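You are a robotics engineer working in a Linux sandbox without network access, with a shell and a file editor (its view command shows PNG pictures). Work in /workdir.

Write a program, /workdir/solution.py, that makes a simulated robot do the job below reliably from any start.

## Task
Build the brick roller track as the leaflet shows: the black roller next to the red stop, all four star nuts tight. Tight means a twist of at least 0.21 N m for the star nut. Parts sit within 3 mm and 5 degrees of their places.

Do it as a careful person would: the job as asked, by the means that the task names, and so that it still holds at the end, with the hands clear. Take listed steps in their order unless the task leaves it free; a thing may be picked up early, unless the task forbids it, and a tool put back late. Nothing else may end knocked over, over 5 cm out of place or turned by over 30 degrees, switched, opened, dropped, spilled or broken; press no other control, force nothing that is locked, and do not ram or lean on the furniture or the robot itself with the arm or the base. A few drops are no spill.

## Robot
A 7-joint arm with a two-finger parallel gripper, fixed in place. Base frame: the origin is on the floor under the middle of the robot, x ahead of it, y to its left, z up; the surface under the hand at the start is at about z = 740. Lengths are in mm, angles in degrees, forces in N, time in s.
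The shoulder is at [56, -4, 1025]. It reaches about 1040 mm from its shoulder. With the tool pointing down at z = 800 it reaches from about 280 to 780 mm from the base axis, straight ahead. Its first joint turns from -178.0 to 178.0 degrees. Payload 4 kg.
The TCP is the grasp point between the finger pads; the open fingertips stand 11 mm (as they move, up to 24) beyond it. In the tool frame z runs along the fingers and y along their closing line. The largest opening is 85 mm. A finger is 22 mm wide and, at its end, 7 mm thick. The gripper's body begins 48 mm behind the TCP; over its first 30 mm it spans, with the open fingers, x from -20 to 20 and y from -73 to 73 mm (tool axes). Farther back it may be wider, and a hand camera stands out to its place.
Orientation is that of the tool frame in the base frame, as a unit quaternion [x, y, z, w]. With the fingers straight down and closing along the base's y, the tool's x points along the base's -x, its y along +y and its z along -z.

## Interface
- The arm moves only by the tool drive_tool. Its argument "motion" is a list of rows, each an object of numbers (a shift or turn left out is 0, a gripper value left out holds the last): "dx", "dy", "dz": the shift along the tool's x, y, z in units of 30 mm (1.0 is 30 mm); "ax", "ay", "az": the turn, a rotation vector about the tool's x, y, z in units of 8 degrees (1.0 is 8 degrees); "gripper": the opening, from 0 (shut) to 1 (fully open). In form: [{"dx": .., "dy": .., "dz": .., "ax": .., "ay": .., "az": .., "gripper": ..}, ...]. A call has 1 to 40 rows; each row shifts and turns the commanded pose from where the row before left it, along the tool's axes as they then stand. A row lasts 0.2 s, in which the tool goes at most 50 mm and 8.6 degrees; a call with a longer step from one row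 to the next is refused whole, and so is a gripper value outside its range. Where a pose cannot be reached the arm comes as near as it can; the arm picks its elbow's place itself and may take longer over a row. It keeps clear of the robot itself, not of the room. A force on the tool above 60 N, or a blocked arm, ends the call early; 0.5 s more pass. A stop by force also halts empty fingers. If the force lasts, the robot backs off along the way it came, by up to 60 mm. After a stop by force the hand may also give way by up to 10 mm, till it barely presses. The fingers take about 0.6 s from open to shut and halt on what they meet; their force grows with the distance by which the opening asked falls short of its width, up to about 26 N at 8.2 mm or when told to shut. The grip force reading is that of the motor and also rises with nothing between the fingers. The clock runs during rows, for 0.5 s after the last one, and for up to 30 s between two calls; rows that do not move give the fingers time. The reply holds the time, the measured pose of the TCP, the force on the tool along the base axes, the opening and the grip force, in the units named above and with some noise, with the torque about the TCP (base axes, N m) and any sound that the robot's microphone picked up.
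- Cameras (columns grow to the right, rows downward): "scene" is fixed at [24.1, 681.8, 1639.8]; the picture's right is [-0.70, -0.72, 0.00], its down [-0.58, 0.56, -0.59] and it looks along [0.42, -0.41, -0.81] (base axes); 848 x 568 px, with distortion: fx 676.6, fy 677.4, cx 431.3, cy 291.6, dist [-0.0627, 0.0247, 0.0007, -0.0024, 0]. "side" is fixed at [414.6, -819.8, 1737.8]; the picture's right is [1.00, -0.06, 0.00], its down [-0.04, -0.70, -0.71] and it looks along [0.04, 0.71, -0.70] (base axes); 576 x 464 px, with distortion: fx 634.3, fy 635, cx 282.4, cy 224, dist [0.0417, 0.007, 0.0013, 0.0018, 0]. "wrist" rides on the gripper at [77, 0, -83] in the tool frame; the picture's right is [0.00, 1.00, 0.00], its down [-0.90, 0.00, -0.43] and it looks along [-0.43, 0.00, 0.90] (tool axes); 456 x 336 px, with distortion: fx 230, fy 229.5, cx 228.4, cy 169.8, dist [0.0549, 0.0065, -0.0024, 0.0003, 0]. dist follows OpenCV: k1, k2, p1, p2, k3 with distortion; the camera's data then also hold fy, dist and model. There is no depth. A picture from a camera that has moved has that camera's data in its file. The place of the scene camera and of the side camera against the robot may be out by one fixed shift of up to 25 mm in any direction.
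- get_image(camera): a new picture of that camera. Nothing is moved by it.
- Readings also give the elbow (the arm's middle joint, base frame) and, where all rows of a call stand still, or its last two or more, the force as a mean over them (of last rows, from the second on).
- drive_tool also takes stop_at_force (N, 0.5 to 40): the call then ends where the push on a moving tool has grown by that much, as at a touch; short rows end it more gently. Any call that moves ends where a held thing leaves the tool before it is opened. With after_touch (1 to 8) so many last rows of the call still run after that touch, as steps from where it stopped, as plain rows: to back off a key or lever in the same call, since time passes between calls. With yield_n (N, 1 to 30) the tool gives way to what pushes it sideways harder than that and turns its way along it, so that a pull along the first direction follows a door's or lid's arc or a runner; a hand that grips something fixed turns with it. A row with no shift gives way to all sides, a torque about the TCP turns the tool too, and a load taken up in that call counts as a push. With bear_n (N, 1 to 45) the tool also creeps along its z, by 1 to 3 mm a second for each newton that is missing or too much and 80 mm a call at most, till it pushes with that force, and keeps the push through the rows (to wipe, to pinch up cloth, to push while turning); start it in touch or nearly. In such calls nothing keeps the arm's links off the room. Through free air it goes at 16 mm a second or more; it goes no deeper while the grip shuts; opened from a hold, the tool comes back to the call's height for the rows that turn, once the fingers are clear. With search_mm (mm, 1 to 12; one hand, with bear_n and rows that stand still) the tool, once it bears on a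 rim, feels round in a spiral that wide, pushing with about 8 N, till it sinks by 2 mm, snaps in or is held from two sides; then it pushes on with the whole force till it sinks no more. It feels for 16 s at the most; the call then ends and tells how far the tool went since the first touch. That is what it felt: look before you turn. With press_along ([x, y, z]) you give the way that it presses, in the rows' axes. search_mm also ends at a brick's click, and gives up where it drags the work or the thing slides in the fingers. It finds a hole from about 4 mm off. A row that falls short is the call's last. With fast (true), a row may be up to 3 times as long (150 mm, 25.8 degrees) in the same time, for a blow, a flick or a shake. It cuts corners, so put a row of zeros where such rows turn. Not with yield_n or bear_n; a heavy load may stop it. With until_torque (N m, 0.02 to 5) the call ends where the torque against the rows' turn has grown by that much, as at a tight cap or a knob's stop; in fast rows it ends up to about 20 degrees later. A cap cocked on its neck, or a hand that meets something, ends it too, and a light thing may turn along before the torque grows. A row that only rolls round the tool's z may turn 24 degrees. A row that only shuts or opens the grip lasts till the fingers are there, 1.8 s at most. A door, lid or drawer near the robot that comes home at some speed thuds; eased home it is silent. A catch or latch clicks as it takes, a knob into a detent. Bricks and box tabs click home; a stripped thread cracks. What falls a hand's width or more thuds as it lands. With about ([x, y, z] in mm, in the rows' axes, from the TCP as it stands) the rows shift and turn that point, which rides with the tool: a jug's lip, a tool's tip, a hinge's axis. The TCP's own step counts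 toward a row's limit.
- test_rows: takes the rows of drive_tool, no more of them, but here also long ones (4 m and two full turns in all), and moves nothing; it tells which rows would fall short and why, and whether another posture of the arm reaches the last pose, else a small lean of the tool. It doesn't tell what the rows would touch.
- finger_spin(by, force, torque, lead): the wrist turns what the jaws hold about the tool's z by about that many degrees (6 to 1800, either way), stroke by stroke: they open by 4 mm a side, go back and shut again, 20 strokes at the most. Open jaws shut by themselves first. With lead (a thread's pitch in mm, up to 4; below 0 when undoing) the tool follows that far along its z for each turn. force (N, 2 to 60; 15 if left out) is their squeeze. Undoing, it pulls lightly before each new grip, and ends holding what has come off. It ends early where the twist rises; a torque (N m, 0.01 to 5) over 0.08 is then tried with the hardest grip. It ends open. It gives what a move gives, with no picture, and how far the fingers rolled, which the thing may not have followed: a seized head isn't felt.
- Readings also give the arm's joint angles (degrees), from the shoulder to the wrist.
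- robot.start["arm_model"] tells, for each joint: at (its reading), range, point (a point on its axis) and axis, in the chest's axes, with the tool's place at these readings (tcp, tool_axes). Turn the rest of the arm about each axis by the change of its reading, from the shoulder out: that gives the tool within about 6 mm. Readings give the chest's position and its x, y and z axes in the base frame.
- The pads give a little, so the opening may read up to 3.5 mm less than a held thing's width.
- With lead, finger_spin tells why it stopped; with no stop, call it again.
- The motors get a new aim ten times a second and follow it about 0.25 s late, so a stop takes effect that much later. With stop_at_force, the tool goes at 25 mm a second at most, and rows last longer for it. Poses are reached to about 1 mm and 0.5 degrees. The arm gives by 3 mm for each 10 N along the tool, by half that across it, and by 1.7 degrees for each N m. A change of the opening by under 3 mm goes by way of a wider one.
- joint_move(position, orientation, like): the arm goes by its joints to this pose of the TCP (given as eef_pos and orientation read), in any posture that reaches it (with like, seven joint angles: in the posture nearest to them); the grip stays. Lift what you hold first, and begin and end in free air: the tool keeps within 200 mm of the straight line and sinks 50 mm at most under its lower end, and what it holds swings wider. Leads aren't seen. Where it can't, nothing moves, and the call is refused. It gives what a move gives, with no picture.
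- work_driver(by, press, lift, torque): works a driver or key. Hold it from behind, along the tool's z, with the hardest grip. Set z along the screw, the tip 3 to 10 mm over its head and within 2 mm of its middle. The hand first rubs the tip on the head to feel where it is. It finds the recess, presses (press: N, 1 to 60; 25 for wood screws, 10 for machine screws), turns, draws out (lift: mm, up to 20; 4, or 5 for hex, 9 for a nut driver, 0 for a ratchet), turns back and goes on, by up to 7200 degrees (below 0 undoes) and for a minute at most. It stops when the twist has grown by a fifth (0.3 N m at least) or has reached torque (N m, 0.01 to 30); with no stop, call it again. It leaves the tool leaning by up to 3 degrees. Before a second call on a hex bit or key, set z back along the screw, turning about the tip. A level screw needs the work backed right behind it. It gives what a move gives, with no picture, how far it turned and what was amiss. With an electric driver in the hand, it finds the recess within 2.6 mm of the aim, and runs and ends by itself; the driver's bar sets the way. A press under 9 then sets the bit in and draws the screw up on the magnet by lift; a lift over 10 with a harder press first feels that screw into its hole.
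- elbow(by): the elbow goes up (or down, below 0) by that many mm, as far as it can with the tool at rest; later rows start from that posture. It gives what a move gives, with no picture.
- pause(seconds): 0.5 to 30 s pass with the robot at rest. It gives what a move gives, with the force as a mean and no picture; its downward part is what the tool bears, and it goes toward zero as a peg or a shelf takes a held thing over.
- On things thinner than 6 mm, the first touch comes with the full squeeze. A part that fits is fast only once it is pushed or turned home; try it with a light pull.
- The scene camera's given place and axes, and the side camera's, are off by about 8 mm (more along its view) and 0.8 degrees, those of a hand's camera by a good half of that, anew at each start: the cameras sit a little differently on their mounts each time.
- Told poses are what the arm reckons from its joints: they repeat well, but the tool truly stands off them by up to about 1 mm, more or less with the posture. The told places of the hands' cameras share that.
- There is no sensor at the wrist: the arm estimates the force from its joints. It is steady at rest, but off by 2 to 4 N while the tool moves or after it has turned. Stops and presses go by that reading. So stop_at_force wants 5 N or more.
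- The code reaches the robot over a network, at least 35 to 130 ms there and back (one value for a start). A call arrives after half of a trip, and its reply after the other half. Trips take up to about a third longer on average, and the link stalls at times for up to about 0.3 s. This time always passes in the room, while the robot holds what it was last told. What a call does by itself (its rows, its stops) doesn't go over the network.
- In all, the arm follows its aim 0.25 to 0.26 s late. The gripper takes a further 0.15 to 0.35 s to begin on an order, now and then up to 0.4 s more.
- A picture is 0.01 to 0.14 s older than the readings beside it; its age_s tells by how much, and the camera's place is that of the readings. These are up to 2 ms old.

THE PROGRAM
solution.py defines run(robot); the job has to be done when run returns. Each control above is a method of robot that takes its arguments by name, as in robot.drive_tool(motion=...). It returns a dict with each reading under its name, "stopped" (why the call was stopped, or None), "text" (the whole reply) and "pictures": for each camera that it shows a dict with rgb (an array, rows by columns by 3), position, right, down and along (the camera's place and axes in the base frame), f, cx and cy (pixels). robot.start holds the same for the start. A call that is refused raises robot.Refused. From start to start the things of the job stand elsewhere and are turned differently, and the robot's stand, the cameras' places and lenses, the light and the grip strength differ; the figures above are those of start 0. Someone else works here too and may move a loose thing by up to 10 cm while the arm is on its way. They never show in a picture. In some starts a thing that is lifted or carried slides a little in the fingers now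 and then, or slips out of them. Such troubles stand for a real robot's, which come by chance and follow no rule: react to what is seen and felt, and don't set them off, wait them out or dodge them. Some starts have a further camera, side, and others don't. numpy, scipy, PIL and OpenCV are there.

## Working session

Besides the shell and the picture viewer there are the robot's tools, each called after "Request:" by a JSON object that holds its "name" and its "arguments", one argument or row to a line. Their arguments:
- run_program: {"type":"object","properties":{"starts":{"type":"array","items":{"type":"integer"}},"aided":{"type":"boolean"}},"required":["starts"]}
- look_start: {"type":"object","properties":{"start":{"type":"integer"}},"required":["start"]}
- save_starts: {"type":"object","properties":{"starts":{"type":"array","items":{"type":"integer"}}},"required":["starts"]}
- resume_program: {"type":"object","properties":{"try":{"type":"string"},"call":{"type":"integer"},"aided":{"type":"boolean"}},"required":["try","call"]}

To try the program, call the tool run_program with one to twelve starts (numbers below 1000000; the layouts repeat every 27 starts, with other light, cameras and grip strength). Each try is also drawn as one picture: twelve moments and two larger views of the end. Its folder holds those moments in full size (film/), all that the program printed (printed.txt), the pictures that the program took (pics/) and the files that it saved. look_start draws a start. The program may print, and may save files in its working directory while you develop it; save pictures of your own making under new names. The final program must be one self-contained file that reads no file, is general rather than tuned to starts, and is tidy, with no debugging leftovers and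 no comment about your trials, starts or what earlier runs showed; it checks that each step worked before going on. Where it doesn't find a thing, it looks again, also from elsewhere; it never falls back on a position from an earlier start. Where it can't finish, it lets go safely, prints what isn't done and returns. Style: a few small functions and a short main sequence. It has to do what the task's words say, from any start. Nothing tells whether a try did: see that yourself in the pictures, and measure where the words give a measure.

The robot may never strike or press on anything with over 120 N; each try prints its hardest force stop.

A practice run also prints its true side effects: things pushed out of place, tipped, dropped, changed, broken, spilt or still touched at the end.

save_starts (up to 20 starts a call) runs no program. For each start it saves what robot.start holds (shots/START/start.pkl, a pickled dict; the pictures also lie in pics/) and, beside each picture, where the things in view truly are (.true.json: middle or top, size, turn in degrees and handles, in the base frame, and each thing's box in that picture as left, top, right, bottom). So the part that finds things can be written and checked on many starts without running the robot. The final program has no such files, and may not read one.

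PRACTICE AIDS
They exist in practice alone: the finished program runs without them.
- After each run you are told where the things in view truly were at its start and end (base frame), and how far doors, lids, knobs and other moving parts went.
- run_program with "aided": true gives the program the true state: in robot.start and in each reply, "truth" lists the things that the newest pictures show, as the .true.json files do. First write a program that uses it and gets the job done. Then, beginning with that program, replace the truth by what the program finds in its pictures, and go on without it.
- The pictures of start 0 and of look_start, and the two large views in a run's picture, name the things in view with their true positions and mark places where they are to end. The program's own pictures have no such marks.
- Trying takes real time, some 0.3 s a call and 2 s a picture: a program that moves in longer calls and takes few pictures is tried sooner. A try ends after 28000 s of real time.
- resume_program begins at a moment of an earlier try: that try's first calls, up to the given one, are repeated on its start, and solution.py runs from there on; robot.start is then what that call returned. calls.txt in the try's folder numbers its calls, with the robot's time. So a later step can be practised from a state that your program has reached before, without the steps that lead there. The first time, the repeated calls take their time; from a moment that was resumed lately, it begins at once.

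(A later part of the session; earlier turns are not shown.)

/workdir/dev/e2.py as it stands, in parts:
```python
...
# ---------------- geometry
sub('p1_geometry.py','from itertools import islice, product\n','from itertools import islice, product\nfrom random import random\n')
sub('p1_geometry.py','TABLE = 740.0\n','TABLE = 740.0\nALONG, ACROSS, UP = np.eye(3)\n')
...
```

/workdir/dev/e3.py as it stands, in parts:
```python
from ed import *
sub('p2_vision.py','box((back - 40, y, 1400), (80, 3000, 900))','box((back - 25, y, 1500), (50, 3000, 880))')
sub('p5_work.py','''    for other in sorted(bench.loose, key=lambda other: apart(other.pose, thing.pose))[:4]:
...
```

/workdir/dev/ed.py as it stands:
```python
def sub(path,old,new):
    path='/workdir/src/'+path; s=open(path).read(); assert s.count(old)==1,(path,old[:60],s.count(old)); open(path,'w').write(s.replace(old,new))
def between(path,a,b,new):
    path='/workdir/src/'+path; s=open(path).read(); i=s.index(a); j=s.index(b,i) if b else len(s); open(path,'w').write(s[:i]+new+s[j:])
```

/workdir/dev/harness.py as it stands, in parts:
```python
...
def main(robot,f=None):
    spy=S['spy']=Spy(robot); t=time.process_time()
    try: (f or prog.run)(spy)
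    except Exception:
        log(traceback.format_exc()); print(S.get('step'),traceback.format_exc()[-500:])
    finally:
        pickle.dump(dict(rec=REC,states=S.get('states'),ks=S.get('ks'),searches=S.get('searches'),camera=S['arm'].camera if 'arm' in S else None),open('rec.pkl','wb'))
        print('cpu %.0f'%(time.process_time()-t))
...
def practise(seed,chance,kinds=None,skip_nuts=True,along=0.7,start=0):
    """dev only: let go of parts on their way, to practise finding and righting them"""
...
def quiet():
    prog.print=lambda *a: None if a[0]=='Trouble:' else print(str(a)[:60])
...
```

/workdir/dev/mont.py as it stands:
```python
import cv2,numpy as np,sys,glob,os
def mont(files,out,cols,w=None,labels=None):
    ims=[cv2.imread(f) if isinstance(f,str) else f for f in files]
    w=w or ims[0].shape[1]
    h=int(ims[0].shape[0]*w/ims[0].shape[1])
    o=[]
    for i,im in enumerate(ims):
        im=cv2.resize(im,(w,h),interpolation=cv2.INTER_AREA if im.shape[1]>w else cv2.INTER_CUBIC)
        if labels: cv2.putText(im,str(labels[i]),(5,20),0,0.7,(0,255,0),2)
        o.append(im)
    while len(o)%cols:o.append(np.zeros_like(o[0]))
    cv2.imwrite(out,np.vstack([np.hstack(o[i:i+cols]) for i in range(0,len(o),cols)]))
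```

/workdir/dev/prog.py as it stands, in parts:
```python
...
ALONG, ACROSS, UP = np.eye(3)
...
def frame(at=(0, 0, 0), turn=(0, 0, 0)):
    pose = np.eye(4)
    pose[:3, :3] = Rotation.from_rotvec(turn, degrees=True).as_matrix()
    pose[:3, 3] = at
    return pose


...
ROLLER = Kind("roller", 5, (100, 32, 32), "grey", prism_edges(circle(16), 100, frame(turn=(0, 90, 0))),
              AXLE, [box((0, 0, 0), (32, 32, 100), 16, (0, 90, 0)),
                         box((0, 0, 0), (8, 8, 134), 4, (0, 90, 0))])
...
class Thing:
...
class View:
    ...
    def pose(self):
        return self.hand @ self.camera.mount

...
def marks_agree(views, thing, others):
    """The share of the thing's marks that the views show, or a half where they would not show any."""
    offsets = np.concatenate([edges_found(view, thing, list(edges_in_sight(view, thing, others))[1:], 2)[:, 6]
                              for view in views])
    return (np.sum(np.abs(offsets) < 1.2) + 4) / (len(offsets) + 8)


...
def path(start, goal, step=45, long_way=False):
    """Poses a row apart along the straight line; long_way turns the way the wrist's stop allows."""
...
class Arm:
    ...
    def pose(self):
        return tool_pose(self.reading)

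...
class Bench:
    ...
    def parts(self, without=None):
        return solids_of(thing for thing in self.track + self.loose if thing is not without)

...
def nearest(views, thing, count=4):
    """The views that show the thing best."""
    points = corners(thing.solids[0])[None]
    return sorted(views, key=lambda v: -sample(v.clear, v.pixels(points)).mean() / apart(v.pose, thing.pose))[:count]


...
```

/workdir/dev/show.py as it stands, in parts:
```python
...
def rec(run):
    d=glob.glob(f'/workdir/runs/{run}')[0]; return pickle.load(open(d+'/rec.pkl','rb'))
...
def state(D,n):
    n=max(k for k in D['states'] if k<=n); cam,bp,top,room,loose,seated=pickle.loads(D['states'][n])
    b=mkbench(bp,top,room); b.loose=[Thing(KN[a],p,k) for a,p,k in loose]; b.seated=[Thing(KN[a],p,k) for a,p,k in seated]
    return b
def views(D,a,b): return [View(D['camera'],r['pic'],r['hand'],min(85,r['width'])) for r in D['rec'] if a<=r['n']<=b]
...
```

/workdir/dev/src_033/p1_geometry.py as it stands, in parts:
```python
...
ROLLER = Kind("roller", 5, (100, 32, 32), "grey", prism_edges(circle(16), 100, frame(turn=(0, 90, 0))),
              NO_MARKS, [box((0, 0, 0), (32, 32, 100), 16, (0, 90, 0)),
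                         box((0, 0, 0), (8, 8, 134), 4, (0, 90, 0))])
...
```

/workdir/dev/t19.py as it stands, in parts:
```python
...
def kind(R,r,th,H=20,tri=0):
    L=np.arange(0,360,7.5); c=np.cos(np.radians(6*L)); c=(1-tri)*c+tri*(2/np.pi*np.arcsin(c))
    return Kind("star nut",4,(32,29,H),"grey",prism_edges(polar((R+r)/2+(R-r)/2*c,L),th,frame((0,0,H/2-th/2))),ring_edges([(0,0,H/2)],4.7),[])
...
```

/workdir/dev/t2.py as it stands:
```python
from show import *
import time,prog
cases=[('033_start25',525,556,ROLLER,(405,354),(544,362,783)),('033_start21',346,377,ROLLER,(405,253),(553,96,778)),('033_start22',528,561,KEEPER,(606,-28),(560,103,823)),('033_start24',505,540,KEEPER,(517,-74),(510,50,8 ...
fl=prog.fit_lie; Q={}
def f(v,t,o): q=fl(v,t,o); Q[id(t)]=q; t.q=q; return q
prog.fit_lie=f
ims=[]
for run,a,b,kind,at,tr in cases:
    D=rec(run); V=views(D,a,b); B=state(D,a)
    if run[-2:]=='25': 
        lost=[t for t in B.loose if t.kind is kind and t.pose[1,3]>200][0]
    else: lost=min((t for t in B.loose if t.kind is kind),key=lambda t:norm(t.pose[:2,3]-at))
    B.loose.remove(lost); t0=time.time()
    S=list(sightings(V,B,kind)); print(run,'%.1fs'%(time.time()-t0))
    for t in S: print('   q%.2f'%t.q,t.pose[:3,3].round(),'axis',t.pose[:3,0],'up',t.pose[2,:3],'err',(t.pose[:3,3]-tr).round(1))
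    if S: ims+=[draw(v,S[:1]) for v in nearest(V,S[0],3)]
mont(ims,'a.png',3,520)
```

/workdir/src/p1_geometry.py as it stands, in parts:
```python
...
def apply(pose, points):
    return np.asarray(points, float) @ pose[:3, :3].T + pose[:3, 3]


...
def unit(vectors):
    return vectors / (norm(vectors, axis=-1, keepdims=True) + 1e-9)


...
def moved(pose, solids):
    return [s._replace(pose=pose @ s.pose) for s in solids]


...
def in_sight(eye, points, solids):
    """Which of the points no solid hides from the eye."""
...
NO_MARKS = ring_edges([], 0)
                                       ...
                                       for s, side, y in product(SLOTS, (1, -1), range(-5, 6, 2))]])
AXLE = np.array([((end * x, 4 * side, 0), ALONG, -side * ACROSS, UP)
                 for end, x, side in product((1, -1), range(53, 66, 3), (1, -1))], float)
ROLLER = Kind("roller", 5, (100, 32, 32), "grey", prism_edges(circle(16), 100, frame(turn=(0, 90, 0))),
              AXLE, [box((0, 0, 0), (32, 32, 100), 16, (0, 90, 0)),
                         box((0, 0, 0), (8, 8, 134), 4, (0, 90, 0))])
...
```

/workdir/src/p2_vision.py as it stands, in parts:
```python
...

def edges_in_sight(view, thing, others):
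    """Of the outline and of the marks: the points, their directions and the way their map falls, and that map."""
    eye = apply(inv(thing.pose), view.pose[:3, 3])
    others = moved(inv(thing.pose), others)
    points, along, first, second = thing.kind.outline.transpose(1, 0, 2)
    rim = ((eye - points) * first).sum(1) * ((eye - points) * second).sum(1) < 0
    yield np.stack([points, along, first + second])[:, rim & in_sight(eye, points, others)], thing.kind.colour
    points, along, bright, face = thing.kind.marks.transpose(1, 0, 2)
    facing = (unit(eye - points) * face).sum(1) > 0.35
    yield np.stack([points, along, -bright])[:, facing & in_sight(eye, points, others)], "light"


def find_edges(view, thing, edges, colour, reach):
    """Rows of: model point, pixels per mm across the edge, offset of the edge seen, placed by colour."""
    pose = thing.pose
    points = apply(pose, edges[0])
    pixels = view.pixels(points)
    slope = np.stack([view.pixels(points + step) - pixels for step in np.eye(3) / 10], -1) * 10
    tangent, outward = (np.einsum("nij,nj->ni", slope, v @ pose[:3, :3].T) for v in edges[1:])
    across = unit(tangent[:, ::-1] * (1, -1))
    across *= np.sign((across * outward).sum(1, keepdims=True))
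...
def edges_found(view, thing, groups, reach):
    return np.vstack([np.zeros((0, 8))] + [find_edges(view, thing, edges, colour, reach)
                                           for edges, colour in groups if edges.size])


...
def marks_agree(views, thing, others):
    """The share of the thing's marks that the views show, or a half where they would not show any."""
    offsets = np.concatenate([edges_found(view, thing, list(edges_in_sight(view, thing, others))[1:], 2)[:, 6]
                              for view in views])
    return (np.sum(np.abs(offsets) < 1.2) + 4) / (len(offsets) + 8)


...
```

```bash
cd /workdir/dev; cat > t5.py <<'E'
from show import *
import prog
def axle(w,z=0): return np.array([((end * x, w * side, z), ALONG, -side * ACROSS, UP) for end, x, side in product((1, -1), range(53, 66, 3), (1, -1))], float)
cases=[]
for run,a,b in (('033_start25',525,556),('033_start21',346,377),('033_start22',528,561),('033_start24',505,540),('033_start20',230,262)):
    D=rec(run); V=views(D,a,b); B=state(D,a)
    for t in B.seated+B.loose:
        if t.kind is ROLLER and not(run[-2:]=='21' and t.black): cases.append((V,t,B.parts(t),t in B.seated))
cases.append((views(rec('033_start21'),346,377),Thing(ROLLER,frame((553,96,778),(0,0,1))),state(rec('033_start21'),346).parts(),True))
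for w,z in ((4,0),(3,0),(3,2),(2.5,2),(2,2),(2,3)):
    ROLLER.marks=axle(w,z); q=np.array([marks_agree(nearest(V,t),t,o) for V,t,o,s in cases]); s=np.array([c[3] for c in cases])
    f=np.array([marks_agree(nearest(V,t),Thing(ROLLER,t.pose@frame((0,26,10))),o) for V,t,o,s in cases])
    print(w,z,'seated',q[s].mean().round(2),q[s].min().round(2),'rack',q[~s].mean().round(2),'false',f.mean().round(2),f.max().round(2))
E
python3 t5.py
```

```text
4 0 seated 0.41 0.3 rack 0.41 false 0.09 0.25
3 0 seated 0.46 0.3 rack 0.45 false 0.1 0.25
3 2 seated 0.47 0.3 rack 0.47 false 0.09 0.25
2.5 2 seated 0.51 0.41 rack 0.51 false 0.09 0.24
2 2 seated 0.5 0.39 rack 0.53 false 0.09 0.24
2 3 seated 0.5 0.3 rack 0.5 false 0.09 0.24
```

```bash
cd /workdir/dev; cat > e.py <<'E'
from ed import *
sub('p1_geometry.py','''AXLE = np.array([((end * x, 4 * side, 0), ALONG, -side * ACROSS, UP)
                 for end, x, side in product((1, -1), range(53, 66, 3), (1, -1))], float)
''','''GLEAM = np.array([((end * x, 2.5 * side, 2), ALONG, -side * ACROSS, UP)  # of a roller's axle; no mark to measure by
                  for end, x, side in product((1, -1), range(53, 66, 3), (1, -1))], float)
''')
sub('p1_geometry.py','              AXLE, [box','              NO_MARKS, [box')
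between('p2_vision.py','def edges_in_sight','def find_edges','''def edges_in_sight(view, thing, others, marks=None):
    """Of the outline and of the marks: the points, their directions and the way their map falls, and that map."""
    eye = apply(inv(thing.pose), view.pose[:3, 3])
    others = moved(inv(thing.pose), others)
    points, along, first, second = thing.kind.outline.transpose(1, 0, 2)
    rim = ((eye - points) * first).sum(1) * ((eye - points) * second).sum(1) < 0
    yield np.stack([points, along, first + second])[:, rim & in_sight(eye, points, others)], thing.kind.colour
    points, along, bright, face = (thing.kind.marks if marks is None else marks).transpose(1, 0, 2)
    facing = (unit(eye - points) * face).sum(1) > 0.35
    yield np.stack([points, along, -bright])[:, facing & in_sight(eye, points, others)], "light"


''')
sub('p2_vision.py','''    offsets = np.concatenate([edges_found(view, thing, list(edges_in_sight(view, thing, others))[1:], 2)[:, 6]
                              for view in views])
''','''    marks = GLEAM if thing.kind is ROLLER else thing.kind.marks
    offsets = np.concatenate([edges_found(view, thing, list(edges_in_sight(view, thing, others, marks))[1:], 2)[:, 6]
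                              for view in views])
''')
E
python3 e.py; sh build.sh; python3 t2.py; cat > practice.py <<'E'
import sys; sys.path.insert(0,'/workdir/dev')
import harness, zlib
def run(robot):
    harness.quiet(); harness.prog.TRIES=4
    harness.practise(zlib.crc32(robot.start['pictures']['wrist']['rgb'].tobytes())+1,dict(plate=.0,stop=.0,roller=.5,bar=.5,spacer=.3,rail=.4,nut=.4),along=1,start=.35)
    harness.main(robot)
E
cp practice.py ../solution.py; python3 dry.py 0 8 12 2>&1 | tail -5 | cut -c1-200
```

```text
033_start25 30.2s
   q0.71 [543. 362. 784.] axis [ 0.87 -0.24 -0.44] up [-0.44  0.    0.9 ] err [-0.5 -0.4  1.1]
   q0.46 [545. 165. 808.] axis [0.99 0.05 0.16] up [0.16 0.   0.99] err [   1.2 -197.4   24.6]
033_start21 28.0s
   q0.64 [553.  96. 778.] axis [1.   0.02 0.  ] up [0. 0. 1.] err [-0.5 -0.4 -0. ]
   q0.63 [552. 104. 800.] axis [1.   0.02 0.  ] up [0. 0. 1.] err [-1.5  7.5 22.3]
   q0.52 [418. 112. 802.] axis [ 0.9  -0.12 -0.41] up [-0.41 -0.    0.91] err [-135.4   15.9   24.4]
   q0.47 [430. 201. 804.] axis [-1.   -0.01 -0.01] up [-0.01 -0.    1.  ] err [-122.6  104.6   25.7]
   q0.43 [395. -73. 759.] axis [-1.    0.06  0.  ] up [0. 0. 1.] err [-157.9 -168.7  -19.1]
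033_start22 21.3s
   q0.89 [560. 103. 823.] axis [0.64 0.77 0.  ] up [0. 0. 1.] err [-0.3  0.1  0.3]
   q0.60 [720. 253. 753.] axis [-0.  1.  0.] up [0.   0.94 0.33] err [159.7 149.5 -70.3]
   q0.42 [678. 247. 825.] axis [0.64 0.77 0.  ] up [0. 0. 1.] err [117.9 143.7   1.7]
033_start24 25.1s
   q0.86 [509.  50. 824.] axis [ 0.73  0.66 -0.18] up [-0.18  0.12 -0.98] err [-1.4  0.4  2.1]
   q0.52 [481. 183. 811.] axis [-0.03 -1.    0.07] up [0.07 0.98 0.21] err [-29.3 132.7 -10.5]
0  2s pl0 pl10 st10 ro10 ro0 ro10 ro10 ro10 ba10 ba35 sp10 sp40 sp10 sp10 ra45 ra10 nu10 T10 nu20 T10 nu45 T10 nu10 T10
8  4s pl10 pl10 st10 ro10 ro10 ro10 ro10 ro10 ba10 ba40s8 ->[477, 432, 745] ba35 sp10 sp10 sp10 sp10 ra10 ra45 nu10 T10 nu20 T10 nu10 T10 nu10 T10
12  4s pl10 pl0s-8 ->[572, -228, 760] pl10 st10 ro10 ro10 ro10 ro10 ro10 ba35 ba15 sp10 sp15 sp10 sp20 ra50 ra10 nu10 T10 nu25 T20 nu40 T10 nu10 T10
```

Request:
{"name": "run_program", "arguments": {
  "starts": [17,32,26,1,2,4,13,19],
  "aided": true
}}

```text
start 17: the program ran to its end; ended at 1413 s after 984 calls; force stops 0; side effects: none; picture: runs/035_start17/film.png
truly, at the start (base frame, mm): track bed middle [622.0, 265.0, 791.0], turned -91.0 degrees; slotted side plate middle [543.0, 468.0, 760.0], turned 3.0 degrees; keeper bar middle [543.0, 527.0, 745.0], turned 4.0 degrees; guide rail middle [548.0, 575.0, 747.0], turned 0.0 degrees; slotted side plate middle [574.0, 7.0, 760.0], turned 0.0 degrees; keeper bar middle [541.0, -39.0, 745.0], turned 1.0 degrees; guide rail middle [606.0, -89.0, 747.0], turned -5.0 degrees; steel roller middle [455.0, 251.0, 759.0], turned -90.0 degrees; steel roller middle [455.0, 199.0, 759.0], turned -90.0 degrees; steel roller middle [455.0, 147.0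, 759.0], turned -90.0 degrees; steel roller middle [455.0, 354.0, 759.0], turned -90.0 degrees; brake roller middle [455.0, 303.0, 759.0], turned -90.0 degrees; end stop middle [415.0, 61.0, 775.0], turned -92.0 degrees; spacer middle [429.0, 767.0, 750.0], turned 57.0 degrees; spacer middle [496.0, 89.0, 750.0], turned -178.0 degrees; spacer middle [414.0, 618.0, 750.0], turned 95.0 degrees
truly, at the end (base frame, mm): track bed middle [599.0, 264.0, 791.0], turned -91.0 degrees; slotted side plate middle [536.0, 265.0, 768.0], turned 89.0 degrees; keeper bar middle [510.0, 335.0, 785.0], turned 56.0 degrees; guide rail middle [548.0, 575.0, 747.0], turned 0.0 degrees; slotted side plate middle [661.0, 264.0, 768.0], turned 89.0 degrees; keeper bar middle [541.0, -39.0, 745.0], turned 1.0 degrees; guide rail middle [606.0, -89.0, 747.0], turned -5.0 degrees; steel roller middle [599.0, 317.0, 778.0], turned -91.0 degrees; steel roller middle [596.0, 212.0, 778.0], turned -91.0 degrees; steel roller middle [601.0, 265.0, 778.0], turned -91.0 degrees; steel roller middle [601.0, 368.0, 778.0], turned -91.0 degrees; brake roller middle [595.0, 160.0, 778.0], turned 89.0 degrees; end stop middle [597.0, 123.0, 783.0], turned -91.0 degrees; spacer middle [429.0, 767.0, 750.0], turned 57.0 degrees; spacer middle [496.0, 89.0, 750.0], turned -178.0 degrees; spacer middle [414.0, 618.0, 750.0], turned 95.0 degrees
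FAILED roller 2
FAILED keeper bar 1
('Stopped (too many tries). Not done:', 'keeper bar 1, keepe
cpu 314

start 32: the program ran to its end; ended at 1285 s after 793 calls; force stops 0; side effects: none; picture: runs/035_start32/film.png
truly, at the start (base frame, mm): track bed middle [624.0, 261.0, 791.0], turned -90.0 degrees; slotted side plate middle [547.0, 458.0, 760.0], turned 0.0 degrees; keeper bar middle [532.0, 531.0, 745.0], turned -1.0 degrees; guide rail middle [549.0, 577.0, 747.0], turned -2.0 degrees; slotted side plate middle [549.0, 32.0, 760.0], turned 5.0 degrees; keeper bar middle [568.0, -23.0, 745.0], turned 3.0 degrees; guide rail middle [678.0, -86.0, 747.0], turned -1.0 degrees; steel roller middle [455.0, 251.0, 759.0], turned -90.0 degrees; steel roller middle [455.0, 199.0, 759.0], turned -90.0 degrees; steel roller middle [455.0, 147.0, 759.0], turned -90.0 degrees; steel roller middle [455.0, 354.0, 759.0], turned -90.0 degrees; brake roller middle [455.0, 303.0, 759.0], turned -90.0 degrees; end stop middle [441.0, 82.0, 775.0], turned -99.0 degrees; spacer middle [533.0, 691.0, 750.0], turned -3.0 degrees; spacer middle [561.0, -151.0, 750.0], turned 52.0 degrees; spacer middle [355.0, 439.0, 750.0], turned 73.0 degrees
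truly, at the end (base frame, mm): track bed middle [599.0, 258.0, 791.0], turned -91.0 degrees; slotted side plate middle [537.0, 259.0, 768.0], turned 90.0 degrees; keeper bar middle [537.0, 259.0, 796.0], turned 89.0 degrees; guide rail middle [549.0, 577.0, 747.0], turned -2.0 degrees; slotted side plate middle [661.0, 258.0, 768.0], turned 90.0 degrees; keeper bar middle [568.0, -23.0, 745.0], turned 3.0 degrees; guide rail middle [678.0, -86.0, 747.0], turned -1.0 degrees; steel roller middle [598.0, 207.0, 778.0], turned -91.0 degrees; steel roller middle [598.0, 258.0, 778.0], turned 89.0 degrees; steel roller middle [471.0, 243.0, 770.0], turned 145.0 degrees; steel roller middle [600.0, 310.0, 778.0], turned -91.0 degrees; brake roller middle [598.0, 154.0, 778.0], turned -91.0 degrees; end stop middle [598.0, 117.0, 783.0], turned -90.0 degrees; spacer middle [533.0, 691.0, 750.0], turned -3.0 degrees; spacer middle [561.0, -151.0, 750.0], turned 52.0 degrees; spacer middle [355.0, 439.0, 750.0], turned 73.0 degrees
FAILED roller 5
FAILED keeper bar 1
('Stopped (too many tries). Not done:', 'keeper bar 1, keepe
cpu 351

start 26: the program ran to its end; ended at 1573 s after 1069 calls; force stops 1, the hardest at 60 N; side effects: none; picture: runs/035_start26/film.png
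truly, at the start (base frame, mm): track bed middle [728.0, 200.0, 791.0], turned -90.0 degrees; slotted side plate middle [616.0, 593.0, 760.0], turned 11.0 degrees; keeper bar middle [666.0, 480.0, 745.0], turned 1.0 degrees; guide rail middle [648.0, 525.0, 747.0], turned 0.0 degrees; slotted side plate middle [648.0, -25.0, 760.0], turned 0.0 degrees; keeper bar middle [704.0, -238.0, 745.0], turned 7.0 degrees; guide rail middle [651.0, -122.0, 747.0], turned -2.0 degrees; steel roller middle [555.0, 201.0, 759.0], turned -90.0 degrees; steel roller middle [555.0, 149.0, 759.0], turned -90.0 degrees; steel roller middle [555.0, 97.0, 759.0], turned -90.0 degrees; steel roller middle [555.0, 304.0, 759.0], turned -90.0 degrees; brake roller middle [555.0, 253.0, 759.0], turned -90.0 degrees; end stop middle [527.0, 45.0, 775.0], turned -98.0 degrees; spacer middle [762.0, 668.0, 750.0], turned 33.0 degrees; spacer middle [734.0, 7.0, 750.0], turned 109.0 degrees; spacer middle [602.0, 433.0, 750.0], turned -170.0 degrees
truly, at the end (base frame, mm): track bed middle [699.0, 198.0, 791.0], turned -90.0 degrees; slotted side plate middle [761.0, 197.0, 768.0], turned 90.0 degrees; keeper bar middle [601.0, 228.0, 780.0], turned 64.0 degrees; guide rail middle [648.0, 525.0, 747.0], turned 0.0 degrees; slotted side plate middle [636.0, 198.0, 768.0], turned 90.0 degrees; keeper bar middle [704.0, -238.0, 745.0], turned 7.0 degrees; guide rail middle [651.0, -122.0, 747.0], turned -2.0 degrees; steel roller middle [693.0, 179.0, 783.0], turned -120.0 degrees; steel roller middle [700.0, 145.0, 778.0], turned -90.0 degrees; steel roller middle [701.0, 301.0, 778.0], turned -90.0 degrees; steel roller middle [700.0, 250.0, 778.0], turned -90.0 degrees; brake roller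 middle [698.0, 94.0, 778.0], turned -90.0 degrees; end stop middle [700.0, 56.0, 783.0], turned -90.0 degrees; spacer middle [762.0, 668.0, 750.0], turned 33.0 degrees; spacer middle [734.0, 7.0, 750.0], turned 109.0 degrees; spacer middle [602.0, 433.0, 750.0], turned -170.0 degrees
FAILED roller 1
FAILED roller 3
FAILED keeper bar 1
('Stopped (too many tries). Not done:', 'keeper bar 1, keepe
cpu 360

start 1: the program ran to its end; ended at 3783 s after 2585 calls; force stops 0; side effects: none; picture: runs/035_start1/film.png
truly, at the start (base frame, mm): track bed middle [715.0, 169.0, 791.0], turned -91.0 degrees; slotted side plate middle [646.0, 372.0, 760.0], turned -1.0 degrees; keeper bar middle [635.0, 437.0, 745.0], turned -2.0 degrees; guide rail middle [664.0, 500.0, 747.0], turned 8.0 degrees; slotted side plate middle [636.0, -61.0, 760.0], turned 2.0 degrees; keeper bar middle [616.0, -115.0, 745.0], turned -6.0 degrees; guide rail middle [647.0, -186.0, 747.0], turned -1.0 degrees; steel roller middle [555.0, 151.0, 759.0], turned -90.0 degrees; steel roller middle [555.0, 99.0, 759.0], turned -90.0 degrees; steel roller middle [555.0, 47.0, 759.0], turned -90.0 degrees; steel roller middle [555.0, 254.0, 759.0], turned -90.0 degrees; brake roller middle [555.0, 203.0, 759.0], turned -90.0 degrees; end stop middle [545.0, -12.0, 775.0], turned -79.0 degrees; spacer middle [581.0, 312.0, 750.0], turned -80.0 degrees; spacer middle [675.0, -244.0, 750.0], turned 28.0 degrees; spacer middle [819.0, 428.0, 750.0], turned 14.0 degrees
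truly, at the end (base frame, mm): track bed middle [701.0, 169.0, 791.0], turned -91.0 degrees; slotted side plate middle [639.0, 171.0, 768.0], turned 89.0 degrees; keeper bar middle [639.0, 171.0, 793.0], turned 89.0 degrees; guide rail middle [639.0, 170.0, 825.0], turned 89.0 degrees; slotted side plate middle [762.0, 167.0, 768.0], turned 89.0 degrees; keeper bar middle [763.0, 167.0, 793.0], turned 89.0 degrees; guide rail middle [763.0, 168.0, 825.0], turned 89.0 degrees; steel roller middle [701.0, 169.0, 778.0], turned -91.0 degrees; steel roller middle [700.0, 117.0, 778.0], turned -91.0 degrees; steel roller middle [700.0, 221.0, 778.0], turned -92.0 degrees; steel roller middle [704.0, 273.0, 778.0], turned 89.0 degrees; brake roller middle [698.0, 65.0, 778.0], turned -91.0 degrees; end stop middle [699.0, 27.0, 783.0], turned -91.0 degrees; spacer middle [642.0, 306.0, 808.0], turned -162.0 degrees; spacer middle [637.0, 36.0, 808.0], turned -3.0 degrees; spacer middle [765.0, 303.0, 808.0], turned -32.0 degrees
FAILED roller 3
FAILED roller 4
FAILED star nut 4
('The track is built.',)
cpu 894

start 2: the program ran to its end; ended at 3047 s after 1955 calls; force stops 0; side effects: none; picture: runs/035_start2/film.png
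truly, at the start (base frame, mm): track bed middle [628.0, 200.0, 791.0], turned -90.0 degrees; slotted side plate middle [554.0, 419.0, 760.0], turned 0.0 degrees; keeper bar middle [553.0, 465.0, 745.0], turned 0.0 degrees; guide rail middle [523.0, 529.0, 747.0], turned 179.0 degrees; slotted side plate middle [552.0, -31.0, 760.0], turned 4.0 degrees; keeper bar middle [571.0, -80.0, 745.0], turned 2.0 degrees; guide rail middle [535.0, -135.0, 747.0], turned 3.0 degrees; steel roller middle [455.0, 201.0, 759.0], turned -90.0 degrees; steel roller middle [455.0, 149.0, 759.0], turned -90.0 degrees; steel roller middle [455.0, 97.0, 759.0], turned -90.0 degrees; steel roller middle [455.0, 304.0, 759.0], turned -90.0 degrees; brake roller middle [455.0, 253.0, 759.0], turned -90.0 degrees; end stop middle [421.0, 28.0, 775.0], turned -75.0 degrees; spacer middle [447.0, 360.0, 750.0], turned 104.0 degrees; spacer middle [513.0, -185.0, 750.0], turned -85.0 degrees; spacer middle [719.0, 593.0, 750.0], turned -7.0 degrees
truly, at the end (base frame, mm): track bed middle [597.0, 199.0, 791.0], turned -90.0 degrees; slotted side plate middle [535.0, 200.0, 768.0], turned 90.0 degrees; keeper bar middle [536.0, 200.0, 793.0], turned 90.0 degrees; guide rail middle [536.0, 199.0, 816.0], turned -90.0 degrees; slotted side plate middle [659.0, 199.0, 768.0], turned 90.0 degrees; keeper bar middle [660.0, 199.0, 793.0], turned 90.0 degrees; guide rail middle [631.0, 121.0, 815.0], turned 50.0 degrees; steel roller middle [600.0, 251.0, 778.0], turned 90.0 degrees; steel roller middle [596.0, 147.0, 778.0], turned -90.0 degrees; steel roller middle [598.0, 199.0, 778.0], turned 90.0 degrees; steel roller middle [599.0, 303.0, 778.0], turned -90.0 degrees; brake roller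 middle [597.0, 95.0, 778.0], turned -90.0 degrees; end stop middle [597.0, 58.0, 783.0], turned -90.0 degrees; spacer middle [622.0, 338.0, 758.0], turned 59.0 degrees; spacer middle [535.0, 65.0, 808.0], turned -145.0 degrees; spacer middle [661.0, 334.0, 808.0], turned -104.0 degrees
FAILED roller 2
FAILED spacer 3
FAILED spacer 4
FAILED guide rail 2
('Stopped (too many tries). Not done:', 'guide rail 2, star 
cpu 730

start 4: the program ran to its end; ended at 5676 s after 3717 calls; force stops 0; side effects: none; picture: runs/035_start4/film.png
truly, at the start (base frame, mm): track bed middle [622.0, 142.0, 791.0], turned -89.0 degrees; slotted side plate middle [548.0, 369.0, 760.0], turned 7.0 degrees; keeper bar middle [559.0, 424.0, 745.0], turned 0.0 degrees; guide rail middle [634.0, 473.0, 747.0], turned 179.0 degrees; slotted side plate middle [554.0, -76.0, 760.0], turned 2.0 degrees; keeper bar middle [544.0, -120.0, 745.0], turned -1.0 degrees; guide rail middle [362.0, -260.0, 747.0], turned -89.0 degrees; steel roller middle [455.0, 151.0, 759.0], turned -90.0 degrees; steel roller middle [455.0, 99.0, 759.0], turned -90.0 degrees; steel roller middle [455.0, 47.0, 759.0], turned -90.0 degrees; steel roller middle [455.0, 254.0, 759.0], turned -90.0 degrees; brake roller middle [455.0, 203.0, 759.0], turned -90.0 degrees; end stop middle [448.0, -12.0, 775.0], turned -98.0 degrees; spacer middle [554.0, 624.0, 750.0], turned 156.0 degrees; spacer middle [668.0, -262.0, 750.0], turned 8.0 degrees; spacer middle [416.0, 461.0, 750.0], turned -172.0 degrees
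truly, at the end (base frame, mm): track bed middle [602.0, 141.0, 791.0], turned -90.0 degrees; slotted side plate middle [664.0, 142.0, 768.0], turned -90.0 degrees; keeper bar middle [664.0, 142.0, 793.0], turned 90.0 degrees; guide rail middle [540.0, 141.0, 825.0], turned -89.0 degrees; slotted side plate middle [539.0, 141.0, 768.0], turned 90.0 degrees; keeper bar middle [539.0, 141.0, 793.0], turned 90.0 degrees; guide rail middle [664.0, 142.0, 816.0], turned 90.0 degrees; steel roller middle [599.0, 142.0, 778.0], turned -90.0 degrees; steel roller middle [604.0, 90.0, 778.0], turned -90.0 degrees; steel roller middle [602.0, 246.0, 778.0], turned 90.0 degrees; steel roller middle [599.0, 194.0, 778.0], turned 90.0 degrees; brake roller middle [604.0, 37.0, 778.0], turned -90.0 degrees; end stop middle [603.0, 0.0, 783.0], turned -89.0 degrees; spacer middle [663.0, 277.0, 808.0], turned 73.0 degrees; spacer middle [539.0, 276.0, 808.0], turned -93.0 degrees; spacer middle [641.0, 296.0, 758.0], turned 104.0 degrees
FAILED roller 3
FAILED roller 4
FAILED roller 5
FAILED spacer 4
FAILED star nut 4
('The track is built.',)
cpu 1211

start 13: the program ran to its end; ended at 2797 s after 1880 calls; force stops 0; side effects: none; picture: runs/035_start13/film.png
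truly, at the start (base frame, mm): track bed middle [678.0, 200.0, 791.0], turned -90.0 degrees; slotted side plate middle [597.0, 422.0, 760.0], turned 5.0 degrees; keeper bar middle [628.0, 479.0, 745.0], turned 1.0 degrees; guide rail middle [450.0, 654.0, 747.0], turned 88.0 degrees; slotted side plate middle [412.0, 221.0, 760.0], turned 91.0 degrees; keeper bar middle [673.0, -101.0, 745.0], turned -6.0 degrees; guide rail middle [671.0, -192.0, 747.0], turned -2.0 degrees; steel roller middle [505.0, 201.0, 759.0], turned -90.0 degrees; steel roller middle [505.0, 149.0, 759.0], turned -90.0 degrees; steel roller middle [505.0, 97.0, 759.0], turned -90.0 degrees; steel roller middle [505.0, 304.0, 759.0], turned -90.0 degrees; brake roller middle [505.0, 253.0, 759.0], turned -90.0 degrees; end stop middle [517.0, 36.0, 775.0], turned -78.0 degrees; spacer middle [568.0, 355.0, 750.0], turned -115.0 degrees; spacer middle [429.0, -43.0, 750.0], turned -23.0 degrees; spacer middle [852.0, 583.0, 750.0], turned 1.0 degrees
truly, at the end (base frame, mm): track bed middle [656.0, 199.0, 791.0], turned -90.0 degrees; slotted side plate middle [719.0, 199.0, 768.0], turned 90.0 degrees; keeper bar middle [594.0, 200.0, 793.0], turned 90.0 degrees; guide rail middle [718.0, 199.0, 816.0], turned 90.0 degrees; slotted side plate middle [594.0, 199.0, 768.0], turned 90.0 degrees; keeper bar middle [719.0, 199.0, 793.0], turned 90.0 degrees; guide rail middle [594.0, 200.0, 825.0], turned 90.0 degrees; steel roller middle [657.0, 199.0, 778.0], turned -90.0 degrees; steel roller middle [658.0, 147.0, 778.0], turned -90.0 degrees; steel roller middle [657.0, 304.0, 778.0], turned -90.0 degrees; steel roller middle [657.0, 251.0, 778.0], turned 90.0 degrees; brake roller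 middle [655.0, 96.0, 778.0], turned -90.0 degrees; end stop middle [656.0, 57.0, 783.0], turned -90.0 degrees; spacer middle [644.0, 344.0, 758.0], turned -155.0 degrees; spacer middle [594.0, 65.0, 808.0], turned -38.0 degrees; spacer middle [589.0, 291.0, 808.0], turned -1.0 degrees
FAILED roller 1
FAILED spacer 3
FAILED spacer 4
FAILED guide rail 2
('Stopped (too many tries). Not done:', 'guide rail 2, star 
cpu 650

start 19: the program ran to its end; ended at 5032 s after 3235 calls; force stops 0; side effects: track spacer on the floor; picture: runs/035_start19/film.png
truly, at the start (base frame, mm): track bed middle [670.0, 199.0, 791.0], turned -91.0 degrees; slotted side plate middle [564.0, 416.0, 760.0], turned -2.0 degrees; keeper bar middle [582.0, 463.0, 745.0], turned -2.0 degrees; guide rail middle [621.0, 530.0, 747.0], turned -5.0 degrees; slotted side plate middle [577.0, -16.0, 760.0], turned -2.0 degrees; keeper bar middle [609.0, -80.0, 745.0], turned -177.0 degrees; guide rail middle [615.0, -121.0, 747.0], turned 0.0 degrees; steel roller middle [505.0, 201.0, 759.0], turned -90.0 degrees; steel roller middle [505.0, 149.0, 759.0], turned -90.0 degrees; steel roller middle [505.0, 97.0, 759.0], turned -90.0 degrees; steel roller middle [505.0, 304.0, 759.0], turned -90.0 degrees; brake roller middle [505.0, 253.0, 759.0], turned -90.0 degrees; end stop middle [504.0, 44.0, 775.0], turned -84.0 degrees; spacer middle [621.0, 596.0, 750.0], turned -116.0 degrees; spacer middle [754.0, -229.0, 750.0], turned -92.0 degrees; spacer middle [584.0, 623.0, 750.0], turned 179.0 degrees
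truly, at the end (base frame, mm): track bed middle [651.0, 198.0, 791.0], turned -91.0 degrees; slotted side plate middle [713.0, 198.0, 768.0], turned 89.0 degrees; keeper bar middle [588.0, 200.0, 793.0], turned 89.0 degrees; guide rail middle [712.0, 197.0, 817.0], turned 89.0 degrees; slotted side plate middle [588.0, 200.0, 768.0], turned 89.0 degrees; keeper bar middle [713.0, 198.0, 793.0], turned -91.0 degrees; guide rail middle [589.0, 199.0, 825.0], turned 89.0 degrees; steel roller middle [651.0, 198.0, 778.0], turned 89.0 degrees; steel roller middle [649.0, 147.0, 778.0], turned -91.0 degrees; steel roller middle [650.0, 304.0, 778.0], turned -91.0 degrees; steel roller middle [651.0, 250.0, 778.0], turned -91.0 degrees; brake roller middle [647.0, 95.0, 778.0], turned -91.0 degrees; end stop middle [647.0, 56.0, 783.0], turned -91.0 degrees; spacer middle [464.0, -282.0, 8.0], turned -53.0 degrees; spacer middle [590.0, 335.0, 808.0], turned -167.0 degrees; spacer middle [715.0, 333.0, 808.0], turned 92.0 degrees
FAILED roller 5
FAILED spacer 4
FAILED star nut 3
FAILED star nut 4
('The track is built.',)
cpu 1461
```

```bash
cd /workdir/dev; cat > ev.sh <<'E'
# ev.sh RUN [pattern] : events of a run
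grep -E "^DROP|^DRAG|^TIP|^SHIFT|^STEP|^TROUBLE|SIGHT|  lie |^  #" /workdir/runs/$1/log.txt | awk '/^  #/{n=$1;next} /^STEP/{s=$0;f=0;next} {t=$0; sub(/TROUBLE in [a-z_]* /,"T:",t); sub(/ from \[[^]]*\]/,"",t); gsub(/  +/," ",t); gsub(/\[ /,"[",t); if(t!=l&&t!="T:practice drop"){if(!f)print s; f=1; print " "n,substr(t,1,110)}; l=t}'
E
for s in 17 32; do echo == $s; sh ev.sh 035_start$s; done
```

```text
== 17
STEP 129 roller 1
 #141 DROP roller 1 16 31 [528. 234. 893.]
 #181  SIGHT 26s roller q0.85 [539. 234. 802.] [0. 0. 1.]
 #196  lie 0.6s roller 5 q0.79 at [539.3 234.3 802.6] up [0. 0. 1.] yaw 87 err [-0.7 0.3 -1.4]
STEP 219 roller 2
 #231 DROP roller 2 7 8 [596. 213. 862.]
 #271  SIGHT 30s roller q0.42 [729. 236. 802.] [0. 0. 1.]
 #277  lie 0.3s roller 2 q0.32 at [736.4 231.9 797.2] up [-0.24 -0. 0.97] yaw -85 err [137.4 19.9 19.2]
 #277  SIGHT 30s roller q0.40 [732. 508. 753.] [-0.02 0. 1. ]
 #280  lie 0.1s roller 1 q0.47 at [733.1 504.3 752.4] up [-0.02 0. 1. ] yaw 92 err [278.1 150.3 -6.6]
 #280  SIGHT none more roller
 #352 T:the roller does not go onto its seat
 #396  SIGHT 31s roller q0.46 [458. 146. 786.] [0.02 0. 1. ]
 #411  lie 0.5s roller 5 q0.81 at [455.1 147. 758.7] up [-0. -0. 1.] yaw -180 err [0.1 0. -0.3]
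 #411  SIGHT 32s roller q0.40 [725. 212. 810.] [0.01 -0. 1. ]
 #420  lie 0.3s roller 3 q0.31 at [737. 207.7 806.5] up [-0.08 -0. 1. ] yaw 92 err [141. -5.3 28.5]
 #420  SIGHT none more roller
 #494 T:the roller does not go onto its seat
 #538  SIGHT 32s roller q0.75 [596. 217. 800.] [0. 0. 1.]
 #553  lie 0.6s roller 5 q0.66 at [595.8 212.2 777. ] up [-0.01 -0. 1. ] yaw -1 err [-0.2 0.2 -1. ]
 #553  SIGHT 33s roller q0.42 [443. 517. 757.] [0. 0. 1.]
 #568  lie 0.5s roller 5 q0.22 at [446.4 512.4 747.7] up [0.01 -0. 1. ] yaw 4 err [-8.6 158.4 -11.3]
 #568  SIGHT 34s roller q0.41 [731. 212. 802.] [0. 0. 1.]
 #574  lie 0.2s roller 2 q0.52 at [730.1 215.3 773.5] up [-0.02 0. 1. ] yaw 92 err [134.1 3.3 -4.5]
 #574 DRAG roller [730. 215. 774.] up [-0.02 0. 1. ] -> [-30. 0. 0.]
 #589  lie 0.4s roller 3 q0.20 at [712. 221.2 773.1] up [-0.02 0. 1. ] yaw 92 err [116. 9.2 -4.9]
 #661 T:the roller does not go onto its seat
 #670 T:too many tries
STEP 730 keeper bar 1
 #742 DROP keeper bar 1 10 14 [539. 343. 888.]
 #782  SIGHT 42s keeper bar q0.94 [510. 336. 784.] [0.24 -0.31 0.92]
 #797  lie 2.6s keeper bar 5 q0.95 at [510.3 335.9 784. ] up [0.24 -0.31 0.92] yaw 56 err [0.3 0.9 -1. ]
 #797  SIGHT 35s roller q0.77 [596. 214. 783.] [-0.16 0. 0.99]
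 #812  lie 0.7s roller 5 q0.70 at [595.9 212.6 776.4] up [0. 0. 1.] yaw -1 err [-0.1 0.6 -1.6]
 #812  SIGHT 36s roller q0.56 [597. 234. 783.] [-0.03 -0. 1. ]
 #827  lie 0.7s roller 5 q0.43 at [598.4 232.2 782.1] up [0. 0. 1.] yaw -176 err [2.4 20.2 4.1]
 #827  SIGHT 37s roller q0.43 [730. 236. 802.] [0. 0. 1.]
 #833  lie 0.3s roller 2 q0.46 at [730.3 234. 770. ] up [0.13 0. 0.99] yaw -88 err [129.3 -31. -8. ]
 #833  SIGHT 37s roller q0.41 [732. 508. 753.] [0.02 -0. 1. ]
 #836  lie 0.2s roller 1 q0.46 at [733.4 504.6 752.6] up [0.02 -0. 1. ] yaw -88 err [132.4 136.6 -25.4]
 #841 T:the keeper bar is not where it was seen
 #880  SIGHT 34s roller q0.74 [596. 214. 783.] [-0.17 0. 0.99]
 #895  lie 0.7s roller 5 q0.71 at [595.8 212.6 776.8] up [0. 0. 1.] yaw -1 err [-0.2 0.6 -1.2]
 #895  SIGHT 35s roller q0.63 [491. 312. 767.] [-0.33 -0. 0.94]
 #910  lie 0.7s roller 5 q0.56 at [493.4 309.9 775.9] up [-0.25 -0. 0.97] yaw -125 err [-105.6 -7.1 -2.1]
 #910  SIGHT none more roller
 #915 T:the keeper bar is not where it was seen
 #954  SIGHT 30s roller q0.72 [596. 213. 781.] [-0.13 -0. 0.99]
 #969  lie 0.6s roller 5 q0.74 at [596. 212.5 776.7] up [0. 0. 1.] yaw -1 err [-0. 0.5 -1.3]
 #969  SIGHT 31s roller q0.41 [729. 282. 801.] [0. 0. 1.]
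 #975  lie 0.3s roller 2 q0.44 at [728.7 282.5 775.8] up [0.05 0. 1. ] yaw 92 err [127.7 17.5 -2.2]
 #975  SIGHT none more roller
 #980 T:the keeper bar is not where it was seen
 #984 T:too many tries
== 32
STEP 133 roller 1
 #145 DROP roller 1 4 9 [511. 247. 897.]
 #185  SIGHT 29s roller q0.65 [507. 230. 794.] [-0.43 0. 0.9 ]
 #200  lie 0.6s roller 5 q0.68 at [507.7 230.1 795.8] up [-0.41 0. 0.91] yaw -171 err [0.7 -0.9 -0.2]
STEP 221 roller 2
 #233 DROP roller 2 3 8 [488. 199. 892.]
 #273  SIGHT 32s roller q0.72 [489. 202. 779.] [-0.54 0. 0.84]
 #288  lie 0.6s roller 5 q0.69 at [489.4 202. 779.9] up [-0.54 -0. 0.84] yaw -171 err [0.4 -0. -1.1]
 #288 DRAG roller [489. 202. 780.] up [-0.54 -0. 0.84] -> [15. 26. 0.]
 #309  lie 0.6s roller 5 q0.50 at [489.6 220. 778.6] up [-0.3 0. 0.95] yaw -156 err [0.6 18. -2.4]
STEP 331 roller 3
 #343 DROP roller 3 4 8 [524. 307. 893.]
 #383  SIGHT 30s roller q0.82 [432. 482. 755.] [0. 0. 1.]
 #398  lie 0.5s roller 5 q0.78 at [432.4 481.4 755.7] up [0. 0. 1.] yaw 15 err [0.4 0.4 -0.3]
 #398  SIGHT 31s roller q0.77 [479. 201. 775.] [-0.34 0. 0.94]
 #413  lie 0.6s roller 5 q0.73 at [477. 199.8 773.7] up [-0.34 0. 0.94] yaw -149 err [0. -1.2 0.7]
STEP 454 roller 5
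 #466 DROP roller 5 4 10 [501. 219. 892.]
 #506  SIGHT 30s roller q0.41 [597. 180. 811.] [-0.06 0. 1. ]
 #521  lie 0.6s roller 5 q0.47 at [598.6 184.6 785.3] up [-0.13 0. 0.99] yaw 178 err [0.6 -22.4 7.3]
 #521  SIGHT none more roller
 #521 T:no roller was found
 #560  SIGHT none more roller
 #560 T:no roller was found
 #600  SIGHT 30s roller q0.43 [579. 254. 823.] [-0.15 -0. 0.99]
 #615  lie 0.6s roller 5 q0.31 at [584.9 251. 818.1] up [0. -0. 1.] yaw -0 err [-13.1 -7. 40.1]
 #615  SIGHT none more roller
 #615 T:no roller was found
 #619 T:too many tries
STEP 619 keeper bar 1
 #631 DROP keeper bar 1 14 15 [536. 267. 889.]
 #671  SIGHT 29s keeper bar q0.86 [537. 259. 796.] [0. 0. 1.]
 #686  lie 2.5s keeper bar 5 q0.84 at [537.4 257.9 796.5] up [0. 0. 1.] yaw -90 err [0.4 -1.1 0.5]
 #686  SIGHT 34s roller q0.46 [599. 280. 818.] [0.02 0. 1. ]
 #701  lie 0.7s roller 5 q0.39 at [603.1 283.7 816.7] up [-0.34 0. 0.94] yaw -178 err [5.1 25.7 38.7]
 #701  SIGHT none more roller
 #704 T:the keeper bar is not where it was seen
 #744  SIGHT none more roller
 #747 T:the keeper bar is not where it was seen
 #786  SIGHT none more roller
 #789 T:the keeper bar is not where it was seen
 #793 T:too many tries
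```

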